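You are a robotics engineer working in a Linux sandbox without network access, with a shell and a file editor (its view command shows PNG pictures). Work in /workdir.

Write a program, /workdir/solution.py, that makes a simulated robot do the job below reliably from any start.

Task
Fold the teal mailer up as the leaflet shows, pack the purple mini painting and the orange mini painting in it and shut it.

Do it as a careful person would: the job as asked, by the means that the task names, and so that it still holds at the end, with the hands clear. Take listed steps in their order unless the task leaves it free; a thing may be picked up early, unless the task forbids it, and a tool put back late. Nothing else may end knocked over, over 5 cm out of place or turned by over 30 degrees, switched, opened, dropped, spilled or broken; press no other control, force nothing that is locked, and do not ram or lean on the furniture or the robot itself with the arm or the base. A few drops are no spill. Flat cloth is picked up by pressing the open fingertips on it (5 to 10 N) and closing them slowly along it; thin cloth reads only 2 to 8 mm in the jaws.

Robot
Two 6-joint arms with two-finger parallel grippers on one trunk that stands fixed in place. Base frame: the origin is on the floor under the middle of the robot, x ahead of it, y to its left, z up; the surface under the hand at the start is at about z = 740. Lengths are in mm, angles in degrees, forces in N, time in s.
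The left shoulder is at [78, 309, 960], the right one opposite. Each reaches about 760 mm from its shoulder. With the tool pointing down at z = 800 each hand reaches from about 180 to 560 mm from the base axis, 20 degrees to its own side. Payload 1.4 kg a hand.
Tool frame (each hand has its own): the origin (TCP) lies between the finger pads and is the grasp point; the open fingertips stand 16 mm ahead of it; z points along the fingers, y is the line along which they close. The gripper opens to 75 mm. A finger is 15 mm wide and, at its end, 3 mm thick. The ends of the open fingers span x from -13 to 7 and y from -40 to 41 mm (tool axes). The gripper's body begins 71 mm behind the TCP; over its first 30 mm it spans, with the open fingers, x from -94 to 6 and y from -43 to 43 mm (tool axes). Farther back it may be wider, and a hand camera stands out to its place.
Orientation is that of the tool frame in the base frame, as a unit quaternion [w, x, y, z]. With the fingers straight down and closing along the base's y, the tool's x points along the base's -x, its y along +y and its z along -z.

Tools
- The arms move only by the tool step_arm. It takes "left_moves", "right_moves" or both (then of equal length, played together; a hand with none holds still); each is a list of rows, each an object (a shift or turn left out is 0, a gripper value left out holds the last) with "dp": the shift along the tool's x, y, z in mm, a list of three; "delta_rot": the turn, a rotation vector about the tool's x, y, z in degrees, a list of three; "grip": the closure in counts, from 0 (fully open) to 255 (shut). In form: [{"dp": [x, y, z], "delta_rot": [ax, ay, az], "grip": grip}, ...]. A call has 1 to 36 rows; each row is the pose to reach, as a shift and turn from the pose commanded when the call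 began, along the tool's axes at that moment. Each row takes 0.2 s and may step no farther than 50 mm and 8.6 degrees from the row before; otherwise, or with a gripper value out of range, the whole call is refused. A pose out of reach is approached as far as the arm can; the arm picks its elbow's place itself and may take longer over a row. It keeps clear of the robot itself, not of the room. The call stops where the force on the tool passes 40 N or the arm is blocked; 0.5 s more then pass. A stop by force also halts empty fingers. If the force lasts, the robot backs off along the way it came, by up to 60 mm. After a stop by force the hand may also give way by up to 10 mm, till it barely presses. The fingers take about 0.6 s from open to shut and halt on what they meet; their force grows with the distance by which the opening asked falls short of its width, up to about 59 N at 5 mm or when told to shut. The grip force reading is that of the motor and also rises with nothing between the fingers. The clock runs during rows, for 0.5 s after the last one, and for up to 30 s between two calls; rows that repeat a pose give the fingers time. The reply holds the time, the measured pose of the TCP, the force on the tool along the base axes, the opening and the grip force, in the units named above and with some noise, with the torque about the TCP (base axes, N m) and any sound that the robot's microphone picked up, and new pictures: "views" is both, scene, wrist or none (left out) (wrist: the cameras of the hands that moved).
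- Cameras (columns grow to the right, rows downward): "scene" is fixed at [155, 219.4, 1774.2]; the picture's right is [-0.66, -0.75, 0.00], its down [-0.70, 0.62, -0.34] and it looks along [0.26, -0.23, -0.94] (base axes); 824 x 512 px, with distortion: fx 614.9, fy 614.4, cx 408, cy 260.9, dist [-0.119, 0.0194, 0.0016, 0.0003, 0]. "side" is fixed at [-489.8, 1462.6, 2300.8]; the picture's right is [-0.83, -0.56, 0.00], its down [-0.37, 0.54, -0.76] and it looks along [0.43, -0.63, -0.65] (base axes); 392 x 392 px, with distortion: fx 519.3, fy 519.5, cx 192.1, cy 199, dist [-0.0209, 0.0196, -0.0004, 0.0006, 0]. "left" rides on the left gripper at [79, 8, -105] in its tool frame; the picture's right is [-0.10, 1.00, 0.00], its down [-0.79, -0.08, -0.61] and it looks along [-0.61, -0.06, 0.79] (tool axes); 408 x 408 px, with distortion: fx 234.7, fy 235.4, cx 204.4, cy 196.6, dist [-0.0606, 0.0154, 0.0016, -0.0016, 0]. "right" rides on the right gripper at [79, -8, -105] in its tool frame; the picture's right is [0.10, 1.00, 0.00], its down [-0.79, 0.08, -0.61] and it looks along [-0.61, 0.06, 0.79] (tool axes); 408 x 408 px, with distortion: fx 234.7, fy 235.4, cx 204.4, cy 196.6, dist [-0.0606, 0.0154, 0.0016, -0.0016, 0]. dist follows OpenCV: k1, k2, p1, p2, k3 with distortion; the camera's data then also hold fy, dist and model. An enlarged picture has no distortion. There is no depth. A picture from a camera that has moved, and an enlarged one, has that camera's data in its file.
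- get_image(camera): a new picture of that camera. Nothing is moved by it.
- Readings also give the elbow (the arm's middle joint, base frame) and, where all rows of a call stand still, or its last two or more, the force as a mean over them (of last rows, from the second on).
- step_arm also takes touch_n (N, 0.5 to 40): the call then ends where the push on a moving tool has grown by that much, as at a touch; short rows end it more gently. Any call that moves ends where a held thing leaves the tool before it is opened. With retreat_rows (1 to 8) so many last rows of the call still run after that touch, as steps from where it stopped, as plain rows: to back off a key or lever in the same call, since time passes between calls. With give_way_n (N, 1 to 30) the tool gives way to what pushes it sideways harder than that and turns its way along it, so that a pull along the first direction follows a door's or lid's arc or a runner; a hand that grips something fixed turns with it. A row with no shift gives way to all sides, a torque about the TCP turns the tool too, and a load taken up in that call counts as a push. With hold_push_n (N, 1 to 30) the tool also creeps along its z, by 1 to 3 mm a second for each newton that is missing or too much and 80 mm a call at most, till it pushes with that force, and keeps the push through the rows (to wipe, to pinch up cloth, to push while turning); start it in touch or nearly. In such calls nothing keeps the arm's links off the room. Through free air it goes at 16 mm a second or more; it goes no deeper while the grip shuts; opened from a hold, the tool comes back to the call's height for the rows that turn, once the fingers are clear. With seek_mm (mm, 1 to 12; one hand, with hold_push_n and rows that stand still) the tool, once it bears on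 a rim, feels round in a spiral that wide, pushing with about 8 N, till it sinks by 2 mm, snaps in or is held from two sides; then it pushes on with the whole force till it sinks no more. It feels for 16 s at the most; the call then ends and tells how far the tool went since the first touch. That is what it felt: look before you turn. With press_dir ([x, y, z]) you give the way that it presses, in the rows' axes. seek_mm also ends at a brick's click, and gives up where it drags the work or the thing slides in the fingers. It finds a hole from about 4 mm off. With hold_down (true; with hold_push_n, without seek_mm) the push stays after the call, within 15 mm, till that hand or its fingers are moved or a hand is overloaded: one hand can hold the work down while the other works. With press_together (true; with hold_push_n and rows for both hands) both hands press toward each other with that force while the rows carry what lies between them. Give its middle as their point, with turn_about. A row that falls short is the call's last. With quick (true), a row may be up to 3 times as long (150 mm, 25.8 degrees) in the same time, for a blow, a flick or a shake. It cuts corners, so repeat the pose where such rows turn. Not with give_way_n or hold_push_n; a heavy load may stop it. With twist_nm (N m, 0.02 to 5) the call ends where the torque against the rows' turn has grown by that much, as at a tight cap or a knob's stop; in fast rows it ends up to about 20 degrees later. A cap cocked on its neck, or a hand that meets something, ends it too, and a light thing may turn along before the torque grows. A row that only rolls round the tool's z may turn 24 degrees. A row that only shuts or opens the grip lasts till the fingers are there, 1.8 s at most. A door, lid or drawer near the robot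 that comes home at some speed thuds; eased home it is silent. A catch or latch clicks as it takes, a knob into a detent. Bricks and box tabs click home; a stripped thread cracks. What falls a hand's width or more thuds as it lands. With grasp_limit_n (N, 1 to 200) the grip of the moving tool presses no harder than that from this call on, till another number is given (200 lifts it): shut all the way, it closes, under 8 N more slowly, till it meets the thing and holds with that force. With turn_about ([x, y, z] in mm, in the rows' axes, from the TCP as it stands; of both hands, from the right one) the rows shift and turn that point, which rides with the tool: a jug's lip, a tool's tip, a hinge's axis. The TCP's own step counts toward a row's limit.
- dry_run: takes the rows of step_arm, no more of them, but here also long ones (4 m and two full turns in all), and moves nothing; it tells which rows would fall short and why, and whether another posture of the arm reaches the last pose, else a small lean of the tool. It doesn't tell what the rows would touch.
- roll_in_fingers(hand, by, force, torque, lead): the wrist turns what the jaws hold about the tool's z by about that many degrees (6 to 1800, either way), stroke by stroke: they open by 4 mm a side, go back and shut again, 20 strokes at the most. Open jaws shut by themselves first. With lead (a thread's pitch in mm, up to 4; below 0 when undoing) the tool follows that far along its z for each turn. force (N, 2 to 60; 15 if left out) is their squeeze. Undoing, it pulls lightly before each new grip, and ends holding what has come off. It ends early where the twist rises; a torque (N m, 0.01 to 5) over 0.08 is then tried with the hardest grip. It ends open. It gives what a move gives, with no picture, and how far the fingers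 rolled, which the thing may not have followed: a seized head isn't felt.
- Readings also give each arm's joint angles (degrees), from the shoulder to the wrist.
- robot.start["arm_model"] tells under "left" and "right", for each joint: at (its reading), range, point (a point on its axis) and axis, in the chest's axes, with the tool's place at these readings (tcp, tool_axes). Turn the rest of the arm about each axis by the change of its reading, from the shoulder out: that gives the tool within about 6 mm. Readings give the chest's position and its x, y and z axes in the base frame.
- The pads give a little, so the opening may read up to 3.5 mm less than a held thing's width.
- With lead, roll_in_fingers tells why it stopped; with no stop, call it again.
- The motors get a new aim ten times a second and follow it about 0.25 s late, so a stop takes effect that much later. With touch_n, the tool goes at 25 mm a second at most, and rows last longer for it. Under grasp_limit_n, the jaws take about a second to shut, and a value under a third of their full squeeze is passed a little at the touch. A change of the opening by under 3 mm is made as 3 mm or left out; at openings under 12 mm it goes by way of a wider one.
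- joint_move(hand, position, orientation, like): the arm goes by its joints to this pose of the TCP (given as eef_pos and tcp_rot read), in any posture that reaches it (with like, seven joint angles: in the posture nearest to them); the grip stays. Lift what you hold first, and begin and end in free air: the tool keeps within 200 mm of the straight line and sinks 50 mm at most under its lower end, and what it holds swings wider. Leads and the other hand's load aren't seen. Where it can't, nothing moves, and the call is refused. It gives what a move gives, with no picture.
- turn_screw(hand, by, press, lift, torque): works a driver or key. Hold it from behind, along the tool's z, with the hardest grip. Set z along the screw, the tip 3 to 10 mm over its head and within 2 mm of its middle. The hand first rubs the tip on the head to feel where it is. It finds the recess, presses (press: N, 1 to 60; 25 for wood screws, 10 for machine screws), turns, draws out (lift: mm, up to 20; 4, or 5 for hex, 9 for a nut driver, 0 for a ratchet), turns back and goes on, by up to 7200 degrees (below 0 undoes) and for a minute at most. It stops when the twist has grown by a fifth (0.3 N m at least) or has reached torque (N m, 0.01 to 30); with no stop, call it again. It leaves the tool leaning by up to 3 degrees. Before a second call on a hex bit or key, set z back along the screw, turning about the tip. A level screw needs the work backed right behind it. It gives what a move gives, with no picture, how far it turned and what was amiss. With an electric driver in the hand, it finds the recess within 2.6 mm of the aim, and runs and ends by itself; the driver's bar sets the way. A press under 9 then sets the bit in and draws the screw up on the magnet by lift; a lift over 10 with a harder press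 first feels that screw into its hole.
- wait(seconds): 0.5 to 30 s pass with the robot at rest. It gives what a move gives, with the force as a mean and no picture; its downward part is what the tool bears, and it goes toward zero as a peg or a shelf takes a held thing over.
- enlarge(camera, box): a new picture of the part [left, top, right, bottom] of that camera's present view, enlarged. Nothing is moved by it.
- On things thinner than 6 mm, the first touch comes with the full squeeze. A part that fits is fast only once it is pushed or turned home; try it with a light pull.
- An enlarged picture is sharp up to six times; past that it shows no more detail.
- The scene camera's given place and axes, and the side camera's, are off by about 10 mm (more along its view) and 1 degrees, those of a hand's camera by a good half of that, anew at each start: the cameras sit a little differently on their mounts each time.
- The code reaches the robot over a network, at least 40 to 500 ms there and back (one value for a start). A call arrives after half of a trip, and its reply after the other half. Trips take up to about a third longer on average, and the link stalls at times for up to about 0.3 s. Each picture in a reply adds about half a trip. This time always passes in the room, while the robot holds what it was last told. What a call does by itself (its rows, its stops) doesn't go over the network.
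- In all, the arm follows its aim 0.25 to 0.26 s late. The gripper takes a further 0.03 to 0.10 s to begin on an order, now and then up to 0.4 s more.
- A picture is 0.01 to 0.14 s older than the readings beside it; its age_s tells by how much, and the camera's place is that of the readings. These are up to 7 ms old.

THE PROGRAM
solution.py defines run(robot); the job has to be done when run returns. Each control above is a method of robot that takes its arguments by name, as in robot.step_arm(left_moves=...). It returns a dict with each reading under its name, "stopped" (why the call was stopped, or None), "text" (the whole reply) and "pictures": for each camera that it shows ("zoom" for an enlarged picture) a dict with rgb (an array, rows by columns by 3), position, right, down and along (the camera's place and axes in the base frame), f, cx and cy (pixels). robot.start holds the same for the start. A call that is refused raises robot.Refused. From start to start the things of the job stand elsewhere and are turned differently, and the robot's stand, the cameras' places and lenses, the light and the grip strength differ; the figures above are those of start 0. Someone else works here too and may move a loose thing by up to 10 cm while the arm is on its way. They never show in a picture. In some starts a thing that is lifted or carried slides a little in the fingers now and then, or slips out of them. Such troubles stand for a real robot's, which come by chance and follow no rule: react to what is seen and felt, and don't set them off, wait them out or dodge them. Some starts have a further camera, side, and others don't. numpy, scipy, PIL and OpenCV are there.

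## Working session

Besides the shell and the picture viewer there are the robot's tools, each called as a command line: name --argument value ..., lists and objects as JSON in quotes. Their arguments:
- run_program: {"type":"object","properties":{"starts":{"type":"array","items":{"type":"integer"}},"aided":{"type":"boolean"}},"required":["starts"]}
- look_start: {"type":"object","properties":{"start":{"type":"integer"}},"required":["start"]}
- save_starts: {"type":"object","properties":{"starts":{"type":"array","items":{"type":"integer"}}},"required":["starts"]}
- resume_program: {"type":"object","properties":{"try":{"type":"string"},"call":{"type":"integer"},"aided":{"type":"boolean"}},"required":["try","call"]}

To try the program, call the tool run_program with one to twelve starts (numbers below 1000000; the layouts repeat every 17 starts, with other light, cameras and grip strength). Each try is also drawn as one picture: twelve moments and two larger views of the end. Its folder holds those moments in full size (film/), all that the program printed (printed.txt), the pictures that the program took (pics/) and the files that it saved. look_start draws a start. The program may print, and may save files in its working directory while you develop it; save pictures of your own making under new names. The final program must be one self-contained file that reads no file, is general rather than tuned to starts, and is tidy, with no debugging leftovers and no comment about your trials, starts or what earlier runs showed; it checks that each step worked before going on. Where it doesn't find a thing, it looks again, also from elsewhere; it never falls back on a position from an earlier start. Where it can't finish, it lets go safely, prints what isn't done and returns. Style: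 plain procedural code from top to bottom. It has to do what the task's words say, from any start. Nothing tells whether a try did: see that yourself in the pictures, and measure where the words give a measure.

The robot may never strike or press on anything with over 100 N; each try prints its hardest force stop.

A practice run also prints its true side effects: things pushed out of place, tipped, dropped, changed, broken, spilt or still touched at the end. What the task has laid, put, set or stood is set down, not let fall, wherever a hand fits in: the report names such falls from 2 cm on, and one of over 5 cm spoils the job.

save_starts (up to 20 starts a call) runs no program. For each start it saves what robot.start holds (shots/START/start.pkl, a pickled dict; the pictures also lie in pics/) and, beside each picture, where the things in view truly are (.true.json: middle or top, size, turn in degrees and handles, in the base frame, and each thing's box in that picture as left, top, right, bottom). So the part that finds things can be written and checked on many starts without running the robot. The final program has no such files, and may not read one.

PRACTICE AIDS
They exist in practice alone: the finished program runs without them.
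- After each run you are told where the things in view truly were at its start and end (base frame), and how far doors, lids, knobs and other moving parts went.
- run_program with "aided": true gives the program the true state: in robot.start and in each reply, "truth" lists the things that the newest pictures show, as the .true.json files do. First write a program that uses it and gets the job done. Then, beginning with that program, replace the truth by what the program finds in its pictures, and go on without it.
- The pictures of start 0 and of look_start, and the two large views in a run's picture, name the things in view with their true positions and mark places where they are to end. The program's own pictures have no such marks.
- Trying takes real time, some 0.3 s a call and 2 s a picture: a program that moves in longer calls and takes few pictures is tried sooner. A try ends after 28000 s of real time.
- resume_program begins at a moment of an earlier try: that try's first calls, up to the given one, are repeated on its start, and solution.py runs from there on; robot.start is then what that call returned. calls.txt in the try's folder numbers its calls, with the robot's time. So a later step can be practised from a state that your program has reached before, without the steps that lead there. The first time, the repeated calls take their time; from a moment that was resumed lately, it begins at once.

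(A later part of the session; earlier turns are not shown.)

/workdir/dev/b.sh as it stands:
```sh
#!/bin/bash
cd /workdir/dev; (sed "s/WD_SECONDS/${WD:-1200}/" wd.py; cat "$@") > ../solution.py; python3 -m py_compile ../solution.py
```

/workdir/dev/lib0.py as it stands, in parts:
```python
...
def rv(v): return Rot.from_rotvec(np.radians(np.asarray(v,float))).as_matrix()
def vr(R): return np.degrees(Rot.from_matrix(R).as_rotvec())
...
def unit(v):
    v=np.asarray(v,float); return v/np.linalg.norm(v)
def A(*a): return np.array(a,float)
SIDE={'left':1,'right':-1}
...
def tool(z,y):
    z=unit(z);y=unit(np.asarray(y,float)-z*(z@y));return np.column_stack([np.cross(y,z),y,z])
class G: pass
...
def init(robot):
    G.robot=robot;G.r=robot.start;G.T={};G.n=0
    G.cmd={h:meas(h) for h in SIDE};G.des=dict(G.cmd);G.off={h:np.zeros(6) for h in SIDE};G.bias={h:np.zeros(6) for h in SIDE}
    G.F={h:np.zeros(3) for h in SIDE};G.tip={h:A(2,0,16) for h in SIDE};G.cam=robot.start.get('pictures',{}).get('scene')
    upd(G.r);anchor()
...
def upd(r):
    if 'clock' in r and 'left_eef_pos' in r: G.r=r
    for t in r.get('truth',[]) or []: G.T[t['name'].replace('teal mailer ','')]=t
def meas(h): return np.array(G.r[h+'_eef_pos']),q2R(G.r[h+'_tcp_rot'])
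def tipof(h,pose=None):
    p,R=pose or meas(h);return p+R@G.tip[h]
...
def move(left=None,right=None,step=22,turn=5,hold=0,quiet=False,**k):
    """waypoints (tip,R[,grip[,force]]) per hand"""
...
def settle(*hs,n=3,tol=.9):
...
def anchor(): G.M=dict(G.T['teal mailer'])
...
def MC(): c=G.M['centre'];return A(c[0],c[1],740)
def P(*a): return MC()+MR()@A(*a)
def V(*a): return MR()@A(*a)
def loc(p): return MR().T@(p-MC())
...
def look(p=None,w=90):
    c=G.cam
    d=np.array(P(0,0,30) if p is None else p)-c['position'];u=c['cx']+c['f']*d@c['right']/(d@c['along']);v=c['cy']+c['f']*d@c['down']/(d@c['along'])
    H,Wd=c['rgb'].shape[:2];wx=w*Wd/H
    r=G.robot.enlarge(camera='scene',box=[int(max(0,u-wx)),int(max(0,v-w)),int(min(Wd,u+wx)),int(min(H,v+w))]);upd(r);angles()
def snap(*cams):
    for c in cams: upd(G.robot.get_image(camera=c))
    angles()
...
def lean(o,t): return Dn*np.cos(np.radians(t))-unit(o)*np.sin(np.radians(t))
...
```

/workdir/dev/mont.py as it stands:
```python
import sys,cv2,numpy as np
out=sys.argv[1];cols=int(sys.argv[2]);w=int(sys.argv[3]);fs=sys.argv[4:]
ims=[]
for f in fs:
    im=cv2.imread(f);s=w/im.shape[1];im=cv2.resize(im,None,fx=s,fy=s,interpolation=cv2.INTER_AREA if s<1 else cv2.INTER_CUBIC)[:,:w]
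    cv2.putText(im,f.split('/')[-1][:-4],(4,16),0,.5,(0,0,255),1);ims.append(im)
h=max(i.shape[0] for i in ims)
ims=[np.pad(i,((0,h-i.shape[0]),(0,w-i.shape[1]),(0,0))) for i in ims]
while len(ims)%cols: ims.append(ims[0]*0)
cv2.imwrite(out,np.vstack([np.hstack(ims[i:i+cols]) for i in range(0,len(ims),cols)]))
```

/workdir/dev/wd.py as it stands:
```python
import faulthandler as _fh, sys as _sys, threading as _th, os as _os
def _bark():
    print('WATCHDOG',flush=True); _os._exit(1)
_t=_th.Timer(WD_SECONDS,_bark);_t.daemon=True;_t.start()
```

run_program --starts '[0]' --aided true

```text
start 0: the program crashed; ended at 28 s after 14 calls; force stops 0; side effects: none; picture: runs/019_start0/film.png
truly, at the start (base frame, mm): teal mailer middle [412.0, 61.0, 741.0], turned -79.0 degrees; purple mini painting middle [296.0, -256.0, 749.0], turned 50.0 degrees; teal mailer inside top [416.0, 62.0, 743.0], turned -79.0 degrees; orange mini painting middle [457.0, -276.0, 749.0], turned -26.0 degrees; teal mailer right inner wall middle [448.0, -125.0, 741.0], turned to 0.0 degrees (shut 90.0, open 0.0); teal mailer right front ear middle [348.0, -64.0, 741.0], turned to -0.0 degrees (shut 90.0, open 0.0); teal mailer right wall top middle [442.0, -91.0, 741.0], turned to 0.0 degrees (shut 90.0, open 0.0); teal mailer right outer wall middle [435.0, -57.0, 741.0], turned to -0.0 degrees (shut 90.0, open 0.0); teal mailer left inner wall middle [376.0, 246.0, 741.0], turned to 0.0 degrees (shut 90.0, open 0.0); teal mailer right back ear middle [518.0, -30.0, 741.0], turned to 0.0 degrees (shut 90.0, open 0.0); teal mailer front wall middle [326.0, 44.0, 741.0], turned to 0.0 degrees (shut 90.0, open 0.0); teal mailer left wall top middle [382.0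, 213.0, 741.0], turned to 0.0 degrees (shut 90.0, open 0.0); teal mailer left outer wall middle [389.0, 179.0, 741.0], turned to -0.0 degrees (shut 90.0, open 0.0); teal mailer back wall middle [498.0, 78.0, 741.0], turned to -0.0 degrees (shut 90.0, open 0.0); teal mailer left back ear middle [476.0, 185.0, 741.0], turned to 0.0 degrees (shut 90.0, open 0.0); teal mailer right lid wing middle [603.0, -4.0, 741.0], turned to 0.0 degrees (shut 90.0, open 0.0)
truly, at the end (base frame, mm): teal mailer middle [406.0, 59.0, 742.0], turned -78.0 degrees; purple mini painting middle [296.0, -256.0, 749.0], turned 50.0 degrees; teal mailer inside top [410.0, 59.0, 743.0], turned -78.0 degrees; orange mini painting middle [457.0, -276.0, 749.0], turned -26.0 degrees; teal mailer front wall middle [320.0, 41.0, 742.0], turned to 0.0 degrees (shut 90.0, open 0.0); teal mailer right front ear middle [343.0, -67.0, 742.0], turned to 0.0 degrees (shut 90.0, open 0.0); teal mailer left front ear middle [299.0, 149.0, 742.0], turned to 0.0 degrees (shut 90.0, open 0.0); teal mailer right outer wall middle [430.0, -59.0, 742.0], turned to 0.0 degrees (shut 90.0, open 0.0); teal mailer left outer wall middle [382.0, 176.0, 742.0], turned to 0.0 degrees (shut 90.0, open 0.0); teal mailer right wall top middle [437.0, -93.0, 742.0], turned to -0.0 degrees (shut 90.0, open 0.0); teal mailer left wall top middle [374.0, 210.0, 742.0], turned to 0.0 degrees (shut 90.0, open 0.0); teal mailer back wall middle [492.0, 76.0, 742.0], turned to -0.0 degrees (shut 90.0, open 0.0); teal mailer right inner wall middle [444.0, -127.0, 742.0], turned to -0.0 degrees (shut 90.0, open 0.0); teal mailer right back ear middle [513.0, -32.0, 742.0], turned to 0.0 degrees (shut 90.0, open 0.0); teal mailer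 left inner wall middle [368.0, 244.0, 742.0], turned to -0.0 degrees (shut 90.0, open 0.0); teal mailer left back ear middle [468.0, 184.0, 742.0], turned to 0.0 degrees (shut 90.0, open 0.0)
truly, parts that move: teal mailer right inner wall turns from 90 (shut) to 0 (open) degrees: 0 at the start, 0 to 0 on the way, -0 at the end; teal mailer right front ear turns from 90 (shut) to 0 (open) degrees: -0 at the start, -0 to -0 on the way, 0 at the end; teal mailer right wall top turns from 90 (shut) to 0 (open) degrees: 0 at the start, 0 to 0 on the way, -0 at the end; teal mailer right outer wall turns from 90 (shut) to 0 (open) degrees: -0 at the start, -0 to -0 on the way, 0 at the end; teal mailer left inner wall turns from 90 (shut) to 0 (open) degrees: 0 at the start, 0 to 0 on the way, -0 at the end; teal mailer right back ear turns from 90 (shut) to 0 (open) degrees: 0 at the start, 0 to 0 on the way, 0 at the end; teal mailer front wall turns from 90 (shut) to 0 (open) degrees: 0 at the start, 0 to 0 on the way, 0 at the end; teal mailer left wall top turns from 90 (shut) to 0 (open) degrees: 0 at the start, 0 to 0 on the way, 0 at the end
t8 l [-37.1 -47.3  11.6] e[-2.1 -0.3  0.6] F[ 0.2 -0.1  0.2] o75
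t10 l [-38.3 -52.1   1.6] e[-3.3 -5.1 -1.4] F[ 0.2  0.1 -8. ] o75
t17 l [-37.3 -49.9   1.9] e[-2.3 -2.9 -1.1] F[ 0.1 -0.  -8.8] o67
67.3 5.1
t19 l [-36.3 -50.3   1.6] e[-1.3  0.6 -1.3] F[ 0.2 -0.2 -4.3] o52
t20 l [-36.1 -49.9   1.2] e[-1.1  1.  -1.6] F[ 0.2 -0.3 -1.5] o34
   box [407.0, 59.0, 742.0] -78.0 0 
t23 l [   6.3 -117.9   -2.1] e[-2.7 -2.  -4.9] F[0.1 0.1 1.3] o0
   box [406.0, 59.0, 742.0] -78.0 0 
0.0 36.6
[   3.6 -111.7   -2.1]
t26 l [  15.9 -108.3   -6.4] e[ 9.6  1.4 -9.3] F[-0.9 -0.  -5.8] o0
t28 l [  14.3 -110.9  -19.5] e[  8.   -1.2 -22.4] F[-0.7  2.7 -0.8] o0
   box [406.0, 59.0, 742.0] -78.0 0 
Traceback (most recent call last):
  File "solution.py", line 160, in run
    move(left=(C,R(a),None,(0,0,-10)));snap(h)
    ~~~~^^^^^^^^^^^^^^^^^^^^^^^^^^^^^^
  File "solution.py", line 84, in move
    if mg<0: raise RuntimeError(f'limit {h} {q} {mg} at {loc(p)}')
             ^^^^^^^^^^^^^^^^^^^^^^^^^^^^^^^^^^^^^^^^^^^^^^^^^^^^^
RuntimeError: limit left [-38.6  74.  -40.1  93.2 -36.3  51.9] -5.188338310118411 at [   8.3 -120.1   40.1]
```

```bash
cd /workdir; cat > dev/e8.py <<'EOF'
def retip(h,t): G.tip[h]=A(*t)
def run(robot):
    init(robot)
    h='left';X=-35
    for Fz,g in ((14,6),(8,6),(14,10),(20,10),(14,3)):
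        snap(h);anchor();o=V(0,-1,0)
        R=lambda a:tool(lean(o,-a),-o)
        retip(h,(2,39,16))
        C=P(X,-45,3)
        move(left=[(C+A(0,0,30),R(-2),0),(C+A(0,0,8),R(-2))],quiet=True);settle(h)
        move(left=(C,R(-2),None,(0,0,-Fz)),step=3)
        L=[]
        r=move(left=(C,R(-2),255,(0,0,-Fz)),grasp_limit_n=g,quiet=True)
        for i in range(10):
            L.append((G.r['clock'],G.r['left_opening'],G.r['left_grip_force']))
            upd(robot.wait(seconds=.5))
        print(Fz,g,' '.join('%.1f:%.1f/%.1f'%l for l in L))
        move(left=(C,R(-2),0,(0,0,-1)),quiet=True,grasp_limit_n=200)
        move(left=(C+A(0,0,30),R(-2),0),quiet=True)
EOF
dev/b.sh lib0.py e8.py
```

```text
(no output)
```

run_program --starts '[0]' --aided true

```text
start 0: the program ran to its end; ended at 147 s after 94 calls; force stops 0; side effects: none; picture: runs/020_start0/film.png
truly, at the start (base frame, mm): teal mailer middle [412.0, 61.0, 741.0], turned -79.0 degrees; purple mini painting middle [296.0, -256.0, 749.0], turned 50.0 degrees; teal mailer inside top [416.0, 62.0, 743.0], turned -79.0 degrees; orange mini painting middle [457.0, -276.0, 749.0], turned -26.0 degrees; teal mailer right inner wall middle [448.0, -125.0, 741.0], turned to 0.0 degrees (shut 90.0, open 0.0); teal mailer right front ear middle [348.0, -64.0, 741.0], turned to -0.0 degrees (shut 90.0, open 0.0); teal mailer right wall top middle [442.0, -91.0, 741.0], turned to 0.0 degrees (shut 90.0, open 0.0); teal mailer right outer wall middle [435.0, -57.0, 741.0], turned to -0.0 degrees (shut 90.0, open 0.0); teal mailer left inner wall middle [376.0, 246.0, 741.0], turned to 0.0 degrees (shut 90.0, open 0.0); teal mailer right back ear middle [518.0, -30.0, 741.0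], turned to 0.0 degrees (shut 90.0, open 0.0); teal mailer front wall middle [326.0, 44.0, 741.0], turned to 0.0 degrees (shut 90.0, open 0.0); teal mailer left wall top middle [382.0, 213.0, 741.0], turned to 0.0 degrees (shut 90.0, open 0.0); teal mailer left outer wall middle [389.0, 179.0, 741.0], turned to -0.0 degrees (shut 90.0, open 0.0); teal mailer back wall middle [498.0, 78.0, 741.0], turned to -0.0 degrees (shut 90.0, open 0.0); teal mailer left back ear middle [476.0, 185.0, 741.0], turned to 0.0 degrees (shut 90.0, open 0.0); teal mailer right lid wing middle [603.0, -4.0, 741.0], turned to 0.0 degrees (shut 90.0, open 0.0)
truly, at the end (base frame, mm): teal mailer middle [415.0, 61.0, 742.0], turned -79.0 degrees; purple mini painting middle [296.0, -256.0, 749.0], turned 50.0 degrees; teal mailer inside top [419.0, 61.0, 743.0], turned -79.0 degrees; orange mini painting middle [457.0, -276.0, 749.0], turned -26.0 degrees; teal mailer front wall middle [329.0, 45.0, 741.0], turned to 0.0 degrees (shut 90.0, open 0.0); teal mailer left front ear middle [310.0, 153.0, 742.0], turned to 0.1 degrees (shut 90.0, open 0.0); teal mailer left outer wall middle [393.0, 179.0, 742.0], turned to 0.0 degrees (shut 90.0, open 0.0); teal mailer right front ear middle [350.0, -63.0, 742.0], turned to 0.0 degrees (shut 90.0, open 0.0); teal mailer left wall top middle [386.0, 213.0, 742.0], turned to -0.0 degrees (shut 90.0, open 0.0); teal mailer right outer wall middle [437.0, -57.0, 742.0], turned to 0.0 degrees (shut 90.0, open 0.0); teal mailer left inner wall middle [380.0, 247.0, 742.0], turned to -0.0 degrees (shut 90.0, open 0.0); teal mailer back wall middle [502.0, 77.0, 742.0], turned to -0.0 degrees (shut 90.0, open 0.0); teal mailer left back ear middle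 [480.0, 185.0, 742.0], turned to 0.0 degrees (shut 90.0, open 0.0); teal mailer right wall top middle [444.0, -91.0, 742.0], turned to -0.0 degrees (shut 90.0, open 0.0); teal mailer right back ear middle [520.0, -31.0, 742.0], turned to 0.0 degrees (shut 90.0, open 0.0); teal mailer right inner wall middle [450.0, -125.0, 742.0], turned to -0.0 degrees (shut 90.0, open 0.0)
truly, parts that move: teal mailer right inner wall turns from 90 (shut) to 0 (open) degrees: 0 at the start, 0 to 0 on the way, -0 at the end; teal mailer right front ear turns from 90 (shut) to 0 (open) degrees: -0 at the start, -0 to -0 on the way, 0 at the end; teal mailer right wall top turns from 90 (shut) to 0 (open) degrees: 0 at the start, 0 to 0 on the way, -0 at the end; teal mailer right outer wall turns from 90 (shut) to 0 (open) degrees: -0 at the start, -0 to -0 on the way, 0 at the end; teal mailer left inner wall turns from 90 (shut) to 0 (open) degrees: 0 at the start, 0 to 0 on the way, -0 at the end; teal mailer right back ear turns from 90 (shut) to 0 (open) degrees: 0 at the start, 0 to 0 on the way, 0 at the end; teal mailer front wall turns from 90 (shut) to 0 (open) degrees: 0 at the start, 0 to 1.1 on the way, 0 at the end; teal mailer left wall top turns from 90 (shut) to 0 (open) degrees: 0 at the start, 0 to 0 on the way, -0 at the end
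   box [412.0, 61.0, 741.0] -79.0 0 
t7 l [-35.1 -44.2  10.9] e[-0.1  0.8 -0.1] F[ 0.1 -0.3  0.8] o75
t10 l [-37.3 -48.9   1.1] e[-2.3 -3.9 -1.9] F[ -0.   -0.  -12.8] o75
14 6 15.8:71.0/8.9 17.0:71.0/8.4 18.2:70.7/8.4 19.5:70.7/8.9 20.7:70.7/9.0 22.0:70.7/8.1 23.2:70.7/8.0 24.4:70.7/8.1 25.7:70.7/8.2 26.9:70.7/8.1
   box [412.0, 61.0, 742.0] -79.0 0 
t36 l [-33.8 -43.3  11.5] e[1.2 1.7 0.5] F[-0.  -0.2  0.1] o75
t38 l [-33.7 -48.2   2.1] e[ 1.3 -3.2 -0.9] F[-0.1  0.5 -7.5] o75
8 6 43.8:70.2/9.2 45.1:70.2/9.0 46.3:70.2/8.7 47.5:70.2/8.7 48.8:70.2/8.2 50.0:70.2/8.6 51.2:70.2/8.5 52.5:70.2/8.7 53.7:70.2/8.3 55.0:70.2/8.4
   box [412.0, 61.0, 742.0] -79.0 0 
t63 l [-36.7 -45.6   7.2] e[-1.7 -0.6 -3.8] F[ 0.1 -0.6  2. ] o75
t66 l [-39.5 -50.2   1.2] e[-4.5 -5.2 -1.8] F[  0.1   0.1 -13. ] o75
14 10 71.8:68.9/11.4 73.1:68.9/11.6 74.3:68.9/11.1 75.5:68.9/11.4 76.8:68.9/11.8 78.0:68.9/10.7 79.3:68.9/10.8 80.5:68.6/10.8 81.7:68.6/11.1 83.0:68.6/10.2
   box [412.0, 61.0, 742.0] -79.0 0 
t92 l [-34.3 -46.2  10.1] e[ 0.7 -1.2 -0.9] F[-0.3  0.2 -0.4] o75
t96 l [-33.6 -51.8   0.5] e[ 1.4 -6.8 -2.5] F[ -0.6   0.8 -20.1] o75
20 10 101.6:69.4/11.9 102.8:69.4/11.9 104.0:69.4/11.4 105.3:69.4/12.6 106.5:69.4/12.2 107.7:69.4/11.8 109.0:69.4/11.9 110.2:69.4/11.3 111.4:69.4/11.4 112.7:69.4/11.5
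   box [412.0, 61.0, 742.0] -79.0 0 
t123 l [-34.1 -44.2  10.7] e[ 0.9  0.8 -0.3] F[ 0.1 -0.1  0.4] o75
t125 l [-34.9 -48.9   1. ] e[ 0.1 -3.9 -2. ] F[ -0.    0.3 -12.8] o75
14 3 131.2:59.5/7.4 132.4:59.5/7.3 133.6:59.5/7.2 134.9:59.5/7.2 136.1:59.5/7.4 137.3:59.5/7.4 138.6:59.5/6.9 139.8:59.5/7.6 141.0:59.5/7.4 142.3:59.5/7.0
```

```bash
cd /workdir; cat >> dev/lib0.py <<'EOF'
def retip(h,*t): G.tip[h]=A(*t)
def gc(w): return int(np.clip(round(255*(1-w/75)),0,255))
def gs(h): return '%.1f/%.1f'%(G.r[h+'_opening'],G.r[h+'_grip_force'])
def mv(h,w,**k): return move(**{h:w},**k)
def pinch(h,C,o,s,width,Fz=12):
    """C: point of the crease on the table, o: outward, s: +1 if tool y points outward"""
    R=lambda a:tool(lean(o,-a),s*o)
    w0=min(75,width+12);retip(h,2,0,16)
    M=C+o*(width+4-w0/2)+A(0,0,1.5)
    mv(h,[(M+A(0,0,40),R(-6),gc(w0)),(M+A(0,0,10),R(-6))],quiet=True,grasp_limit_n=200);settle(h)
    mv(h,(M,R(-6),None,(0,0,-Fz*.7)),step=3)
    n=5
    mv(h,[(M,R(-6+8*(i+1)/n),gc(w0+(width-4.5-w0)*(i+1)/n),(0,0,-Fz)) for i in range(n)],turn=.9);print(gs(h))
    w=G.r[h+'_opening'];retip(h,2,-s*(w/2+1.5),16)
    C=tipof(h,G.des[h])
    mv(h,(C,R(3),gc(width-9),(0,0,-Fz)),grasp_limit_n=8);print(gs(h))
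    return C
EOF
cat > dev/e7.py <<'EOF'
def run(robot):
    init(robot)
    o=V(0,-1,0);h='left';X=-35
    R=lambda a:tool(lean(o,-a),-o)
    C=pinch(h,P(X,-56.5,0),o,-1,62.8)
    move(left=(C,R(12),None,(0,0,-12)),turn=3);snap(h);print(gs(h))
    move(left=(C,R(12),None,(0,0,-4)));snap(h);print(gs(h))
    o=rv([0,0,-45])@A(0,-1,0);C=A(310,50,C[2])
    move(left=(C,R(12),None,(0,0,-4)),step=10,turn=4);snap(h);print(gs(h))
    anchor();o=V(0,-1,0)
    print(loc(tipof(h)))
    if G.T['front wall']['now']<5: return
    move(left=(C,R(12),None,(0,0,-10)))
    for a in (40,55):
        move(left=(C,R(a),None,(0,0,-10)));snap(h)
    move(left=(C,R(25),None,(0,0,-10)));snap(h)
    retip(h,2,68/2+1.5,16)
    move(left=(C,R(25),24,(0,0,-10)),step=10,grasp_limit_n=200);snap(h)
    move(left=(C,R(-30),24,(0,0,-10)));snap(h)
    for w in (50,40,30,20,10):
        retip(h,2,w/2+1.5,16)
        move(left=(C,R(-30),gc(w),(0,0,-10)));snap(h);print(gs(h))
    retip(h,2,3,16)
    move(left=(C,R(-30),255,(0,0,-8)),grasp_limit_n=25,hold=3);snap(h);print(gs(h))
    for top in (0,20,35,50):
        for a in np.linspace(top-30,top,3)[1:]:
            move(left=(C,R(a),255,(0,0,-8)),quiet=True);print(a,vr(G.des[h][1].T@meas(h)[1]),G.r['left_ft_torque'],gs(h));snap(h)
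        move(left=(C,R(top-25),None,(0,0,-8)),quiet=True)
        move(left=(C,R(top-25),180,(0,0,-3)),hold=2,quiet=True);snap(h)
        move(left=(C,R(top-25),255,(0,0,-8)),hold=3,quiet=True)
    look(P(0,-50,0))
EOF
dev/b.sh lib0.py e7.py
```

```text
(no output)
```

run_program --starts '[0]' --aided true

```text
start 0: the program ran to its end; ended at 21 s after 13 calls; force stops 0; side effects: gift box front is still touched; picture: runs/021_start0/film.png
truly, at the start (base frame, mm): teal mailer middle [412.0, 61.0, 741.0], turned -79.0 degrees; purple mini painting middle [296.0, -256.0, 749.0], turned 50.0 degrees; teal mailer inside top [416.0, 62.0, 743.0], turned -79.0 degrees; orange mini painting middle [457.0, -276.0, 749.0], turned -26.0 degrees; teal mailer right inner wall middle [448.0, -125.0, 741.0], turned to 0.0 degrees (shut 90.0, open 0.0); teal mailer right front ear middle [348.0, -64.0, 741.0], turned to -0.0 degrees (shut 90.0, open 0.0); teal mailer right wall top middle [442.0, -91.0, 741.0], turned to 0.0 degrees (shut 90.0, open 0.0); teal mailer right outer wall middle [435.0, -57.0, 741.0], turned to -0.0 degrees (shut 90.0, open 0.0); teal mailer left inner wall middle [376.0, 246.0, 741.0], turned to 0.0 degrees (shut 90.0, open 0.0); teal mailer right back ear middle [518.0, -30.0, 741.0], turned to 0.0 degrees (shut 90.0, open 0.0); teal mailer front wall middle [326.0, 44.0, 741.0], turned to 0.0 degrees (shut 90.0, open 0.0); teal mailer left wall top middle [382.0, 213.0, 741.0], turned to 0.0 degrees (shut 90.0, open 0.0); teal mailer left outer wall middle [389.0, 179.0, 741.0], turned to -0.0 degrees (shut 90.0, open 0.0); teal mailer back wall middle [498.0, 78.0, 741.0], turned to -0.0 degrees (shut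 90.0, open 0.0); teal mailer left back ear middle [476.0, 185.0, 741.0], turned to 0.0 degrees (shut 90.0, open 0.0); teal mailer right lid wing middle [603.0, -4.0, 741.0], turned to 0.0 degrees (shut 90.0, open 0.0)
truly, at the end (base frame, mm): teal mailer middle [396.0, 46.0, 742.0], turned -75.0 degrees; purple mini painting middle [296.0, -256.0, 749.0], turned 50.0 degrees; teal mailer inside top [399.0, 47.0, 743.0], turned -75.0 degrees; orange mini painting middle [457.0, -276.0, 749.0], turned -26.0 degrees; teal mailer front wall middle [311.0, 24.0, 741.0], turned to 0.0 degrees (shut 90.0, open 0.0); teal mailer left front ear middle [284.0, 131.0, 742.0], turned to 0.0 degrees (shut 90.0, open 0.0); teal mailer right front ear middle [340.0, -82.0, 742.0], turned to 0.0 degrees (shut 90.0, open 0.0); teal mailer left outer wall middle [365.0, 163.0, 742.0], turned to 0.0 degrees (shut 90.0, open 0.0); teal mailer right outer wall middle [426.0, -70.0, 742.0], turned to 0.0 degrees (shut 90.0, open 0.0); teal mailer left wall top middle [356.0, 196.0, 742.0], turned to -0.0 degrees (shut 90.0, open 0.0); teal mailer back wall middle [481.0, 69.0, 742.0], turned to -0.0 degrees (shut 90.0, open 0.0); teal mailer right wall top middle [435.0, -103.0, 742.0], turned to -0.0 degrees (shut 90.0, open 0.0); teal mailer left inner wall middle [348.0, 229.0, 742.0], turned to -0.0 degrees (shut 90.0, open 0.0); teal mailer left back ear middle [451.0, 175.0, 742.0], turned to 0.0 degrees (shut 90.0, open 0.0); teal mailer right back ear middle [507.0, -38.0, 742.0], turned to 0.0 degrees (shut 90.0, open 0.0); teal mailer right inner wall middle [444.0, -137.0, 742.0], turned to -0.0 degrees (shut 90.0, open 0.0)
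truly, parts that move: teal mailer right inner wall turns from 90 (shut) to 0 (open) degrees: 0 at the start, 0 to 0 on the way, -0 at the end; teal mailer right front ear turns from 90 (shut) to 0 (open) degrees: -0 at the start, -0 to -0 on the way, 0 at the end; teal mailer right wall top turns from 90 (shut) to 0 (open) degrees: 0 at the start, 0 to 0 on the way, -0 at the end; teal mailer right outer wall turns from 90 (shut) to 0 (open) degrees: -0 at the start, -0 to 0.2 on the way, 0 at the end; teal mailer left inner wall turns from 90 (shut) to 0 (open) degrees: 0 at the start, 0 to 0 on the way, -0 at the end; teal mailer right back ear turns from 90 (shut) to 0 (open) degrees: 0 at the start, 0 to 0 on the way, 0 at the end; teal mailer front wall turns from 90 (shut) to 0 (open) degrees: 0 at the start, 0 to 14.2 on the way, 0 at the end; teal mailer left wall top turns from 90 (shut) to 0 (open) degrees: 0 at the start, 0 to 0 on the way, -0 at the end
t8 l [-35.1 -85.7  11.5] e[-0.1  0.2 -0. ] F[ 0.1 -0.   0.2] o75
t10 l [-34.5 -88.    3.2] e[ 0.5 -2.1  1.7] F[ 0.   0.4 -8.7] o75
t13 l [-34.9 -89.7   2.4] e[ 0.1 -3.8  0.9] F[ -0.5   0.5 -14.2] o60
59.8/11.0
t14 l [-34.8 -58.8   1.5] e[ 0.2 -4.3  1.1] F[ -0.3   0.8 -13.9] o60
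59.8/11.1
t15 l [-35.1 -58.1   1.5] e[-0.1 -3.6  1.1] F[ -0.3   0.4 -12.8] o60
   box [413.0, 61.0, 741.0] -79.0 0 FW=14
59.8/11.0
t18 l [-34.  -57.    2.1] e[ 1.  -2.4  1.7] F[-0.3  0.4 -5.8] o55
   box [413.0, 60.0, 742.0] -79.0 0 
54.9/0.1
t21 l [-12.6 -90.7   2.8] e[-3.9 11.6  2.4] F[ 1.1 -1.8 -5.3] o55
   box [396.0, 46.0, 741.0] -75.0 0 
54.9/0.5
[-29.2 -70.2   2.8]
```

```bash
cd /workdir; cat >> dev/lib0.py <<'EOF'
def drag(pl,pr,centre,yaw,Fz=4):
    pts={'left':A(*pl,3),'right':A(*pr,3)}
    R={h:tool(lean(A(-.3,SIDE[h],0),18),A(.5*SIDE[h],1,0)) for h in SIDE}
    for h in SIDE: retip(h,2,0,16)
    move(**{h:[(P(*pts[h])+A(0,0,50),R[h],255),(P(*pts[h])+A(0,0,8),R[h])] for h in SIDE},quiet=True,grasp_limit_n=200)
    move(**{h:(P(*pts[h]),R[h],255,(0,0,-Fz)) for h in SIDE},step=3)
    c0=MC();y0=G.M['yaw'];c1=A(*centre,740);n=8
    W={h:[c0+(c1-c0)*i/n+rv([0,0,y0+(yaw-y0)*i/n])@pts[h] for i in range(n+1)] for h in SIDE}
    move(**{h:[(W[h][i],R[h],255,unit(W[h][i]-W[h][i-1])*Fz*.5+A(0,0,-Fz)) for i in range(1,n+1)] for h in SIDE},step=10)
    move(**{h:[(W[h][-1],R[h],255,(0,0,-1)),(W[h][-1]+A(0,0,60),R[h])] for h in SIDE},quiet=True)
    snap('left');anchor()
EOF
cat > dev/e7.py <<'EOF'
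def run(robot):
    init(robot)
    drag((-125,0),(125,0),(360,40),-50)
    mv('right',(A(350,-250,900),G.des['right'][1]),quiet=True)
    o=V(0,-1,0);h='left';X=-30
    R=lambda a:tool(lean(o,-a),-o)
    C=pinch(h,P(X,-56.5,0),o,-1,62.8)
    for a in (12,40,55):
        move(left=(C,R(a),None,(0,0,-12)));snap(h)
    if G.T['front wall']['now']<5: return
    move(left=(C,R(25),None,(0,0,-12)));snap(h)
    retip(h,2,68/2+1.5,16)
    move(left=(C,R(25),24,(0,0,-10)),step=10,grasp_limit_n=200);snap(h)
    move(left=(C,R(-30),24,(0,0,-10)));snap(h)
    for w in (50,40,30,20,10):
        retip(h,2,w/2+1.5,16)
        move(left=(C,R(-30),gc(w),(0,0,-10)));snap(h);print(gs(h))
    retip(h,2,3,16)
    move(left=(C,R(-30),255,(0,0,-8)),grasp_limit_n=25,hold=3);snap(h);print(gs(h))
    for top in (0,20,35,50):
        for a in np.linspace(top-30,top,3)[1:]:
            move(left=(C,R(a),255,(0,0,-8)),quiet=True);print(a,vr(G.des[h][1].T@meas(h)[1]),G.r['left_ft_torque'],gs(h));snap(h)
        move(left=(C,R(top-25),None,(0,0,-8)),quiet=True)
        move(left=(C,R(top-25),180,(0,0,-3)),hold=2,quiet=True);snap(h)
        move(left=(C,R(top-25),255,(0,0,-8)),hold=3,quiet=True)
    look(P(0,-50,0))
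EOF
dev/b.sh lib0.py e7.py
```

```text
(no output)
```

run_program --starts '[0]' --aided true

```text
start 0: the program crashed; ended at 30 s after 17 calls; force stops 0; side effects: gift box is still touched; gift box front is still touched; picture: runs/022_start0/film.png
truly, at the start (base frame, mm): teal mailer middle [412.0, 61.0, 741.0], turned -79.0 degrees; purple mini painting middle [296.0, -256.0, 749.0], turned 50.0 degrees; teal mailer inside top [416.0, 62.0, 743.0], turned -79.0 degrees; orange mini painting middle [457.0, -276.0, 749.0], turned -26.0 degrees; teal mailer right inner wall middle [448.0, -125.0, 741.0], turned to 0.0 degrees (shut 90.0, open 0.0); teal mailer right front ear middle [348.0, -64.0, 741.0], turned to -0.0 degrees (shut 90.0, open 0.0); teal mailer right wall top middle [442.0, -91.0, 741.0], turned to 0.0 degrees (shut 90.0, open 0.0); teal mailer right outer wall middle [435.0, -57.0, 741.0], turned to -0.0 degrees (shut 90.0, open 0.0); teal mailer left inner wall middle [376.0, 246.0, 741.0], turned to 0.0 degrees (shut 90.0, open 0.0); teal mailer right back ear middle [518.0, -30.0, 741.0], turned to 0.0 degrees (shut 90.0, open 0.0); teal mailer front wall middle [326.0, 44.0, 741.0], turned to 0.0 degrees (shut 90.0, open 0.0); teal mailer left wall top middle [382.0, 213.0, 741.0], turned to 0.0 degrees (shut 90.0, open 0.0); teal mailer left outer wall middle [389.0, 179.0, 741.0], turned to -0.0 degrees (shut 90.0, open 0.0); teal mailer back wall middle [498.0, 78.0, 741.0], turned to -0.0 degrees (shut 90.0, open 0.0); teal mailer left back ear middle [476.0, 185.0, 741.0], turned to 0.0 degrees (shut 90.0, open 0.0); teal mailer right lid wing middle [603.0, -4.0, 741.0], turned to 0.0 degrees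 (shut 90.0, open 0.0)
truly, at the end (base frame, mm): teal mailer middle [382.0, 55.0, 741.0], turned -62.0 degrees; purple mini painting middle [296.0, -256.0, 749.0], turned 50.0 degrees; teal mailer inside top [386.0, 57.0, 743.0], turned -62.0 degrees; orange mini painting middle [457.0, -276.0, 749.0], turned -26.0 degrees; teal mailer front wall middle [312.0, 17.0, 762.0], turned to 41.6 degrees (shut 90.0, open 0.0); teal mailer left front ear middle [261.0, 115.0, 762.0], turned to 0.0 degrees (shut 90.0, open 0.0); teal mailer left outer wall middle [325.0, 161.0, 742.0], turned to 0.3 degrees (shut 90.0, open 0.0); teal mailer right front ear middle [365.0, -79.0, 762.0], turned to 0.0 degrees (shut 90.0, open 0.0); teal mailer left wall top middle [309.0, 192.0, 742.0], turned to 0.1 degrees (shut 90.0, open 0.0); teal mailer back wall middle [460.0, 97.0, 741.0], turned to -0.0 degrees (shut 90.0, open 0.0); teal mailer right outer wall middle [439.0, -51.0, 742.0], turned to 0.6 degrees (shut 90.0, open 0.0); teal mailer left inner wall middle [293.0, 222.0, 742.0], turned to -0.0 degrees (shut 90.0, open 0.0); teal mailer left back ear middle [407.0, 193.0, 742.0], turned to 0.0 degrees (shut 90.0, open 0.0); teal mailer right wall top middle [456.0, -81.0, 742.0], turned to 0.0 degrees (shut 90.0, open 0.0); teal mailer right back ear middle [511.0, -1.0, 742.0], turned to 0.0 degrees (shut 90.0, open 0.0); teal mailer right inner wall middle [472.0, -111.0, 743.0], turned to -0.0 degrees (shut 90.0, open 0.0)
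truly, parts that move: teal mailer right inner wall turns from 90 (shut) to 0 (open) degrees: 0 at the start, 0 to 0 on the way, -0 at the end; teal mailer right front ear turns from 90 (shut) to 0 (open) degrees: -0 at the start, -0 to -0 on the way, 0 at the end; teal mailer right wall top turns from 90 (shut) to 0 (open) degrees: 0 at the start, 0 to 0.1 on the way, 0 at the end; teal mailer right outer wall turns from 90 (shut) to 0 (open) degrees: -0 at the start, -0 to 0.6 on the way, 0.6 at the end; teal mailer left inner wall turns from 90 (shut) to 0 (open) degrees: 0 at the start, 0 to 0 on the way, -0 at the end; teal mailer right back ear turns from 90 (shut) to 0 (open) degrees: 0 at the start, 0 to 0 on the way, 0 at the end; teal mailer front wall turns from 90 (shut) to 0 (open) degrees: 0 at the start, 0 to 41.6 on the way, 41.6 at the end; teal mailer left wall top turns from 90 (shut) to 0 (open) degrees: 0 at the start, 0 to 0.1 on the way, 0.1 at the end
t5 l [-127.7   -4.5    2.8] e[-2.7 -4.5 -0.2] F[ 0.2  0.3 -3.3] o0 r [125.6  -6.2   3. ] e[ 0.6 -6.2  0. ] F[ 0.1  0.5 -2.8] o0
t9 l [-102.  -109.5    4.3] e[-3.4  6.2  1.3] F[ 2.4 -2.8 -6.3] o0 r [119.2   2.9   3.8] e[-0.8 -2.6  0.8] F[-2.   0.6 -4.4] o0
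   box [381.0, 55.0, 742.0] -62.0 0 
t20 l [-30.9 -86.1  10.8] e[-0.9 -0.2 -0.7] F[ 0.  -0.1  0.5] o75
t22 l [-30.5 -86.9   3.9] e[-0.5 -1.   2.4] F[ 0.2  0.2 -9.5] o75
t25 l [-31.  -90.    2.6] e[-1.  -4.1  1.1] F[ -0.    0.7 -13.8] o60
60.3/10.6
t26 l [-30.9 -58.8   2. ] e[-0.9 -4.5  1.6] F[ -0.4   1.1 -15.4] o60
60.3/10.4
t27 l [-31.2 -57.7   1.7] e[-1.2 -3.5  1.3] F[ -0.1   0.5 -13.1] o60
   box [382.0, 55.0, 741.0] -62.0 0 FW=14
t30 l [-32.2 -56.1   1.5] e[-2.2 -1.8  1.1] F[  0.7   0.9 -10.2] o59
   box [382.0, 55.0, 741.0] -62.0 0 FW=42
Traceback (most recent call last):
  File "solution.py", line 177, in run
    move(left=(C,R(a),None,(0,0,-12)));snap(h)
    ~~~~^^^^^^^^^^^^^^^^^^^^^^^^^^^^^^
  File "solution.py", line 84, in move
    if mg<0: raise RuntimeError(f'limit {h} {q} {mg} at {loc(p)}')
             ^^^^^^^^^^^^^^^^^^^^^^^^^^^^^^^^^^^^^^^^^^^^^^^^^^^^^
RuntimeError: limit left [-29.4  72.8 -33.7  88.4 -43.6  48.1] -0.40301084647032326 at [-28.  -59.3  35.5]
```

```bash
cd /workdir; sed -i 's/for a in (12,40,55):/for a in (12,50):/' dev/e7.py; dev/b.sh lib0.py e7.py
```

```text
(no output)
```

run_program --starts '[0]' --aided true

```text
start 0: the program ran to its end; ended at 91 s after 68 calls; force stops 1, the hardest at 40 N; side effects: gift box front is still touched; picture: runs/023_start0/film.png
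truly, at the start (base frame, mm): teal mailer middle [412.0, 61.0, 741.0], turned -79.0 degrees; purple mini painting middle [296.0, -256.0, 749.0], turned 50.0 degrees; teal mailer inside top [416.0, 62.0, 743.0], turned -79.0 degrees; orange mini painting middle [457.0, -276.0, 749.0], turned -26.0 degrees; teal mailer right inner wall middle [448.0, -125.0, 741.0], turned to 0.0 degrees (shut 90.0, open 0.0); teal mailer right front ear middle [348.0, -64.0, 741.0], turned to -0.0 degrees (shut 90.0, open 0.0); teal mailer right wall top middle [442.0, -91.0, 741.0], turned to 0.0 degrees (shut 90.0, open 0.0); teal mailer right outer wall middle [435.0, -57.0, 741.0], turned to -0.0 degrees (shut 90.0, open 0.0); teal mailer left inner wall middle [376.0, 246.0, 741.0], turned to 0.0 degrees (shut 90.0, open 0.0); teal mailer right back ear middle [518.0, -30.0, 741.0], turned to 0.0 degrees (shut 90.0, open 0.0); teal mailer front wall middle [326.0, 44.0, 741.0], turned to 0.0 degrees (shut 90.0, open 0.0); teal mailer left wall top middle [382.0, 213.0, 741.0], turned to 0.0 degrees (shut 90.0, open 0.0); teal mailer left outer wall middle [389.0, 179.0, 741.0], turned to -0.0 degrees (shut 90.0, open 0.0); teal mailer back wall middle [498.0, 78.0, 741.0], turned to -0.0 degrees (shut 90.0, open 0.0); teal mailer left back ear middle [476.0, 185.0, 741.0], turned to 0.0 degrees (shut 90.0, open 0.0); teal mailer right lid wing middle [603.0, -4.0, 741.0], turned to 0.0 degrees (shut 90.0, open 0.0)
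truly, at the end (base frame, mm): teal mailer middle [402.0, 59.0, 742.0], turned -64.0 degrees; purple mini painting middle [296.0, -256.0, 749.0], turned 50.0 degrees; teal mailer inside top [406.0, 61.0, 743.0], turned -64.0 degrees; orange mini painting middle [457.0, -276.0, 749.0], turned -26.0 degrees; teal mailer front wall middle [326.0, 21.0, 753.0], turned to 22.0 degrees (shut 90.0, open 0.0); teal mailer left front ear middle [277.0, 120.0, 753.0], turned to 0.0 degrees (shut 90.0, open 0.0); teal mailer right front ear middle [375.0, -77.0, 753.0], turned to 0.0 degrees (shut 90.0, open 0.0); teal mailer left outer wall middle [348.0, 167.0, 742.0], turned to 0.0 degrees (shut 90.0, open 0.0); teal mailer left wall top middle [333.0, 198.0, 742.0], turned to 0.1 degrees (shut 90.0, open 0.0); teal mailer right outer wall middle [456.0, -48.0, 742.0], turned to 0.0 degrees (shut 90.0, open 0.0); teal mailer back wall middle [481.0, 99.0, 742.0], turned to -0.3 degrees (shut 90.0, open 0.0); teal mailer left inner wall middle [318.0, 229.0, 742.0], turned to -0.0 degrees (shut 90.0, open 0.0); teal mailer left back ear middle [431.0, 197.0, 742.0], turned to 0.0 degrees (shut 90.0, open 0.0); teal mailer right wall top middle [471.0, -79.0, 742.0], turned to 0.1 degrees (shut 90.0, open 0.0); teal mailer right back ear middle [529.0, 0.0, 742.0], turned to 0.0 degrees (shut 90.0, open 0.0); teal mailer right inner wall middle [486.0, -110.0, 742.0], turned to -0.0 degrees (shut 90.0, open 0.0)
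truly, parts that move: teal mailer right inner wall turns from 90 (shut) to 0 (open) degrees: 0 at the start, 0 to 0 on the way, -0 at the end; teal mailer right front ear turns from 90 (shut) to 0 (open) degrees: -0 at the start, -0 to -0 on the way, 0 at the end; teal mailer right wall top turns from 90 (shut) to 0 (open) degrees: 0 at the start, 0 to 0.1 on the way, 0.1 at the end; teal mailer right outer wall turns from 90 (shut) to 0 (open) degrees: -0 at the start, -0 to 0.1 on the way, 0 at the end; teal mailer left inner wall turns from 90 (shut) to 0 (open) degrees: 0 at the start, 0 to 0 on the way, -0 at the end; teal mailer right back ear turns from 90 (shut) to 0 (open) degrees: 0 at the start, 0 to 0 on the way, 0 at the end; teal mailer front wall turns from 90 (shut) to 0 (open) degrees: 0 at the start, 0 to 64.3 on the way, 22 at the end; teal mailer left wall top turns from 90 (shut) to 0 (open) degrees: 0 at the start, 0 to 0.1 on the way, 0.1 at the end
he stop); the commanded pose is now the measured one
  >> stops so far: 1, the hardest at 40 N
  >> stopped in row 1 (left hand): the force on the tool passed its limit at 40 N (the readings are from after the stop); the commanded pose is now the measured one
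t44 l [-25.4 -96.4  14.4] e[  4.6 -41.9  14. ] F[  1.5  13.8 -25.3] o20
   box [381.0, 54.0, 742.0] -63.0 0 FW=15
20.5/3.1
  >> stops so far: 1, the hardest at 40 N
t46 l [-24.3 -92.8  25.5] e[  5.7 -38.3  25.1] F[  1.6  15.6 -31. ] o11
   box [388.0, 55.0, 742.0] -64.0 0 FW=30
11.2/13.1
  >> stops so far: 1, the hardest at 40 N
t48 l [-24.6 -94.   24.8] e[  5.4 -39.4  24.4] F[  1.4  16.1 -30.2] o11
   box [389.0, 55.0, 741.0] -64.0 0 FW=30
10.9/21.7
  >> stops so far: 1, the hardest at 40 N
-15.0 [2.4 0.1 2.7] [-0.08, -0.62, 0.0] 10.9/21.2
   box [393.0, 56.0, 741.0] -64.0 0 FW=42
  >> stops so far: 1, the hardest at 40 N
0.0 [1.2 0.9 2.4] [0.1, -0.64, 0.07] 11.7/25.8
   box [393.0, 56.0, 741.0] -64.0 0 FW=51
  >> stops so far: 1, the hardest at 40 N
  >> stops so far: 1, the hardest at 40 N
   box [393.0, 56.0, 742.0] -64.0 0 FW=25
  >> stops so far: 1, the hardest at 40 N
  >> stops so far: 1, the hardest at 40 N
5.0 [0.6 1.6 2.6] [0.23, -0.66, 0.04] 14.8/22.0
   box [394.0, 56.0, 741.0] -64.0 0 FW=52
  >> stops so far: 1, the hardest at 40 N
20.0 [-0.5  2.5  2.5] [0.18, -0.62, 0.01] 15.1/23.7
   box [394.0, 56.0, 741.0] -64.0 0 FW=64
  >> stops so far: 1, the hardest at 40 N
  >> stops so far: 1, the hardest at 40 N
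   box [398.0, 58.0, 742.0] -64.0 0 FW=32
  >> stops so far: 1, the hardest at 40 N
  >> stops so far: 1, the hardest at 40 N
20.0 [2.  2.4 2.7] [-0.02, -0.06, 0.05] 0.0/36.9
   box [408.0, 59.0, 744.0] -66.0 2 FW=15
  >> stops so far: 1, the hardest at 40 N
35.0 [0.2 1.9 3.8] [0.0, -0.04, 0.01] 0.0/37.2
   box [412.0, 62.0, 748.0] -64.0 6 FW=15
  >> stops so far: 1, the hardest at 40 N
  >> stops so far: 1, the hardest at 40 N
   box [398.0, 57.0, 742.0] -65.0 0 FW=20
  >> stops so far: 1, the hardest at 40 N
  >> stops so far: 1, the hardest at 40 N
35.0 [0.5 2.3 3.6] [0.01, -0.1, 0.06] 0.0/23.9
   box [398.0, 57.0, 743.0] -65.0 1 FW=16
  >> stops so far: 1, the hardest at 40 N
50.0 [-0.7  2.1  4.4] [0.06, -0.01, -0.01] 0.0/24.0
   box [399.0, 58.0, 754.0] -63.0 13 FW=15
  >> stops so far: 1, the hardest at 40 N
  >> stops so far: 1, the hardest at 40 N
   box [405.0, 61.0, 742.0] -64.0 1 BW=-1 FW=19
  >> stops so far: 1, the hardest at 40 N
   box [402.0, 59.0, 742.0] -64.0 0 FW=22
```

```bash
cd /workdir; head -32 runs/023_start0/printed.txt | cut -c1-220; python3 dev/mont.py pics/m.png 4 330 $(ls runs/023_start0/pics/*left.png | sed -n 3,10p)
```

```text
t5 l [-127.3   -5.6    2.8] e[-2.3 -5.6 -0.2] F[ 0.2  0.5 -3.6] o0 r [125.6  -6.    3. ] e[ 0.6 -6.   0. ] F[ 0.   0.5 -3.1] o0
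t9 l [-101.8 -109.6    4.3] e[-3.2  6.1  1.3] F[ 2.1 -2.8 -5.6] o0 r [118.7   2.2   4.1] e[-1.3 -3.3  1.1] F[-2.   0.7 -4.8] o0
   box [382.0, 56.0, 742.0] -62.0 0 
t20 l [-30.  -85.8  12.1] e[-0.   0.1  0.6] F[ 0.1  0.1 -1.1] o75
t22 l [-26.7 -87.1   3.9] e[ 3.3 -1.2  2.4] F[-0.1  0.4 -9.8] o75
t25 l [-26.9 -89.6   2.9] e[ 3.1 -3.7  1.4] F[ -0.3   0.7 -14.1] o60
59.8/7.9
t26 l [-26.7 -58.8   2.1] e[ 3.3 -4.3  1.7] F[ -0.4   1.1 -14.8] o60
59.8/8.6
t27 l [-26.7 -58.    2.1] e[ 3.3 -3.4  1.7] F[ -0.4   0.6 -13.3] o60
   box [383.0, 56.0, 741.0] -62.0 0 FW=14
t30 l [-28.  -55.1   1.4] e[ 2.  -0.6  1. ] F[  0.4   1.1 -10.6] o59
   box [383.0, 56.0, 741.0] -62.0 0 FW=51
t32 l [-26.5 -57.6   2.7] e[ 3.5 -3.1  2.3] F[ -0.5   0.4 -12.9] o59
   box [383.0, 56.0, 742.0] -62.0 0 FW=28
t34 l [-26.6 -56.5   2.8] e[ 3.4 -1.9  2.4] F[ -0.4   0.2 -11.6] o67
   box [383.0, 56.0, 742.0] -62.0 0 FW=23
t37 l [-23.5 -66.   31.5] e[  6.5 -11.4  31.1] F[  2.9   7.2 -19.5] o67
   box [383.0, 56.0, 742.0] -62.0 0 FW=22
t39 l [-24.8 -78.3  22.5] e[  5.2 -23.8  22.1] F[  1.9  10.1 -21.1] o49
   box [383.0, 56.0, 742.0] -62.0 0 FW=22
49.1/0.1
t41 l [-25.2 -85.4  17.1] e[  4.8 -30.9  16.7] F[  1.9  11.  -21.1] o40
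   box [383.0, 56.0, 742.0] -62.0 0 FW=22
40.0/0.1
t43 l [-25.4 -92.9  12.5] e[  4.6 -38.4  12.1] F[  1.5  12.4 -22.1] o30
   box [379.0, 55.0, 742.0] -62.0 0 FW=16
30.2/1.0
  STOP stopped in row 1 (left hand): the force on the tool passed its limit at 40 N (the readings are from after the stop); the commanded pose is now the measured one
  >> stops so far: 1, the hardest at 40 N
  >> stopped in row 1 (left hand): the force on the tool passed its limit at 40 N (the readings are from after the stop); the commanded pose is now the measured one
t44 l [-25.4 -96.4  14.4] e[  4.6 -41.9  14. ] F[  1.5  13.8 -25.3] o20
```

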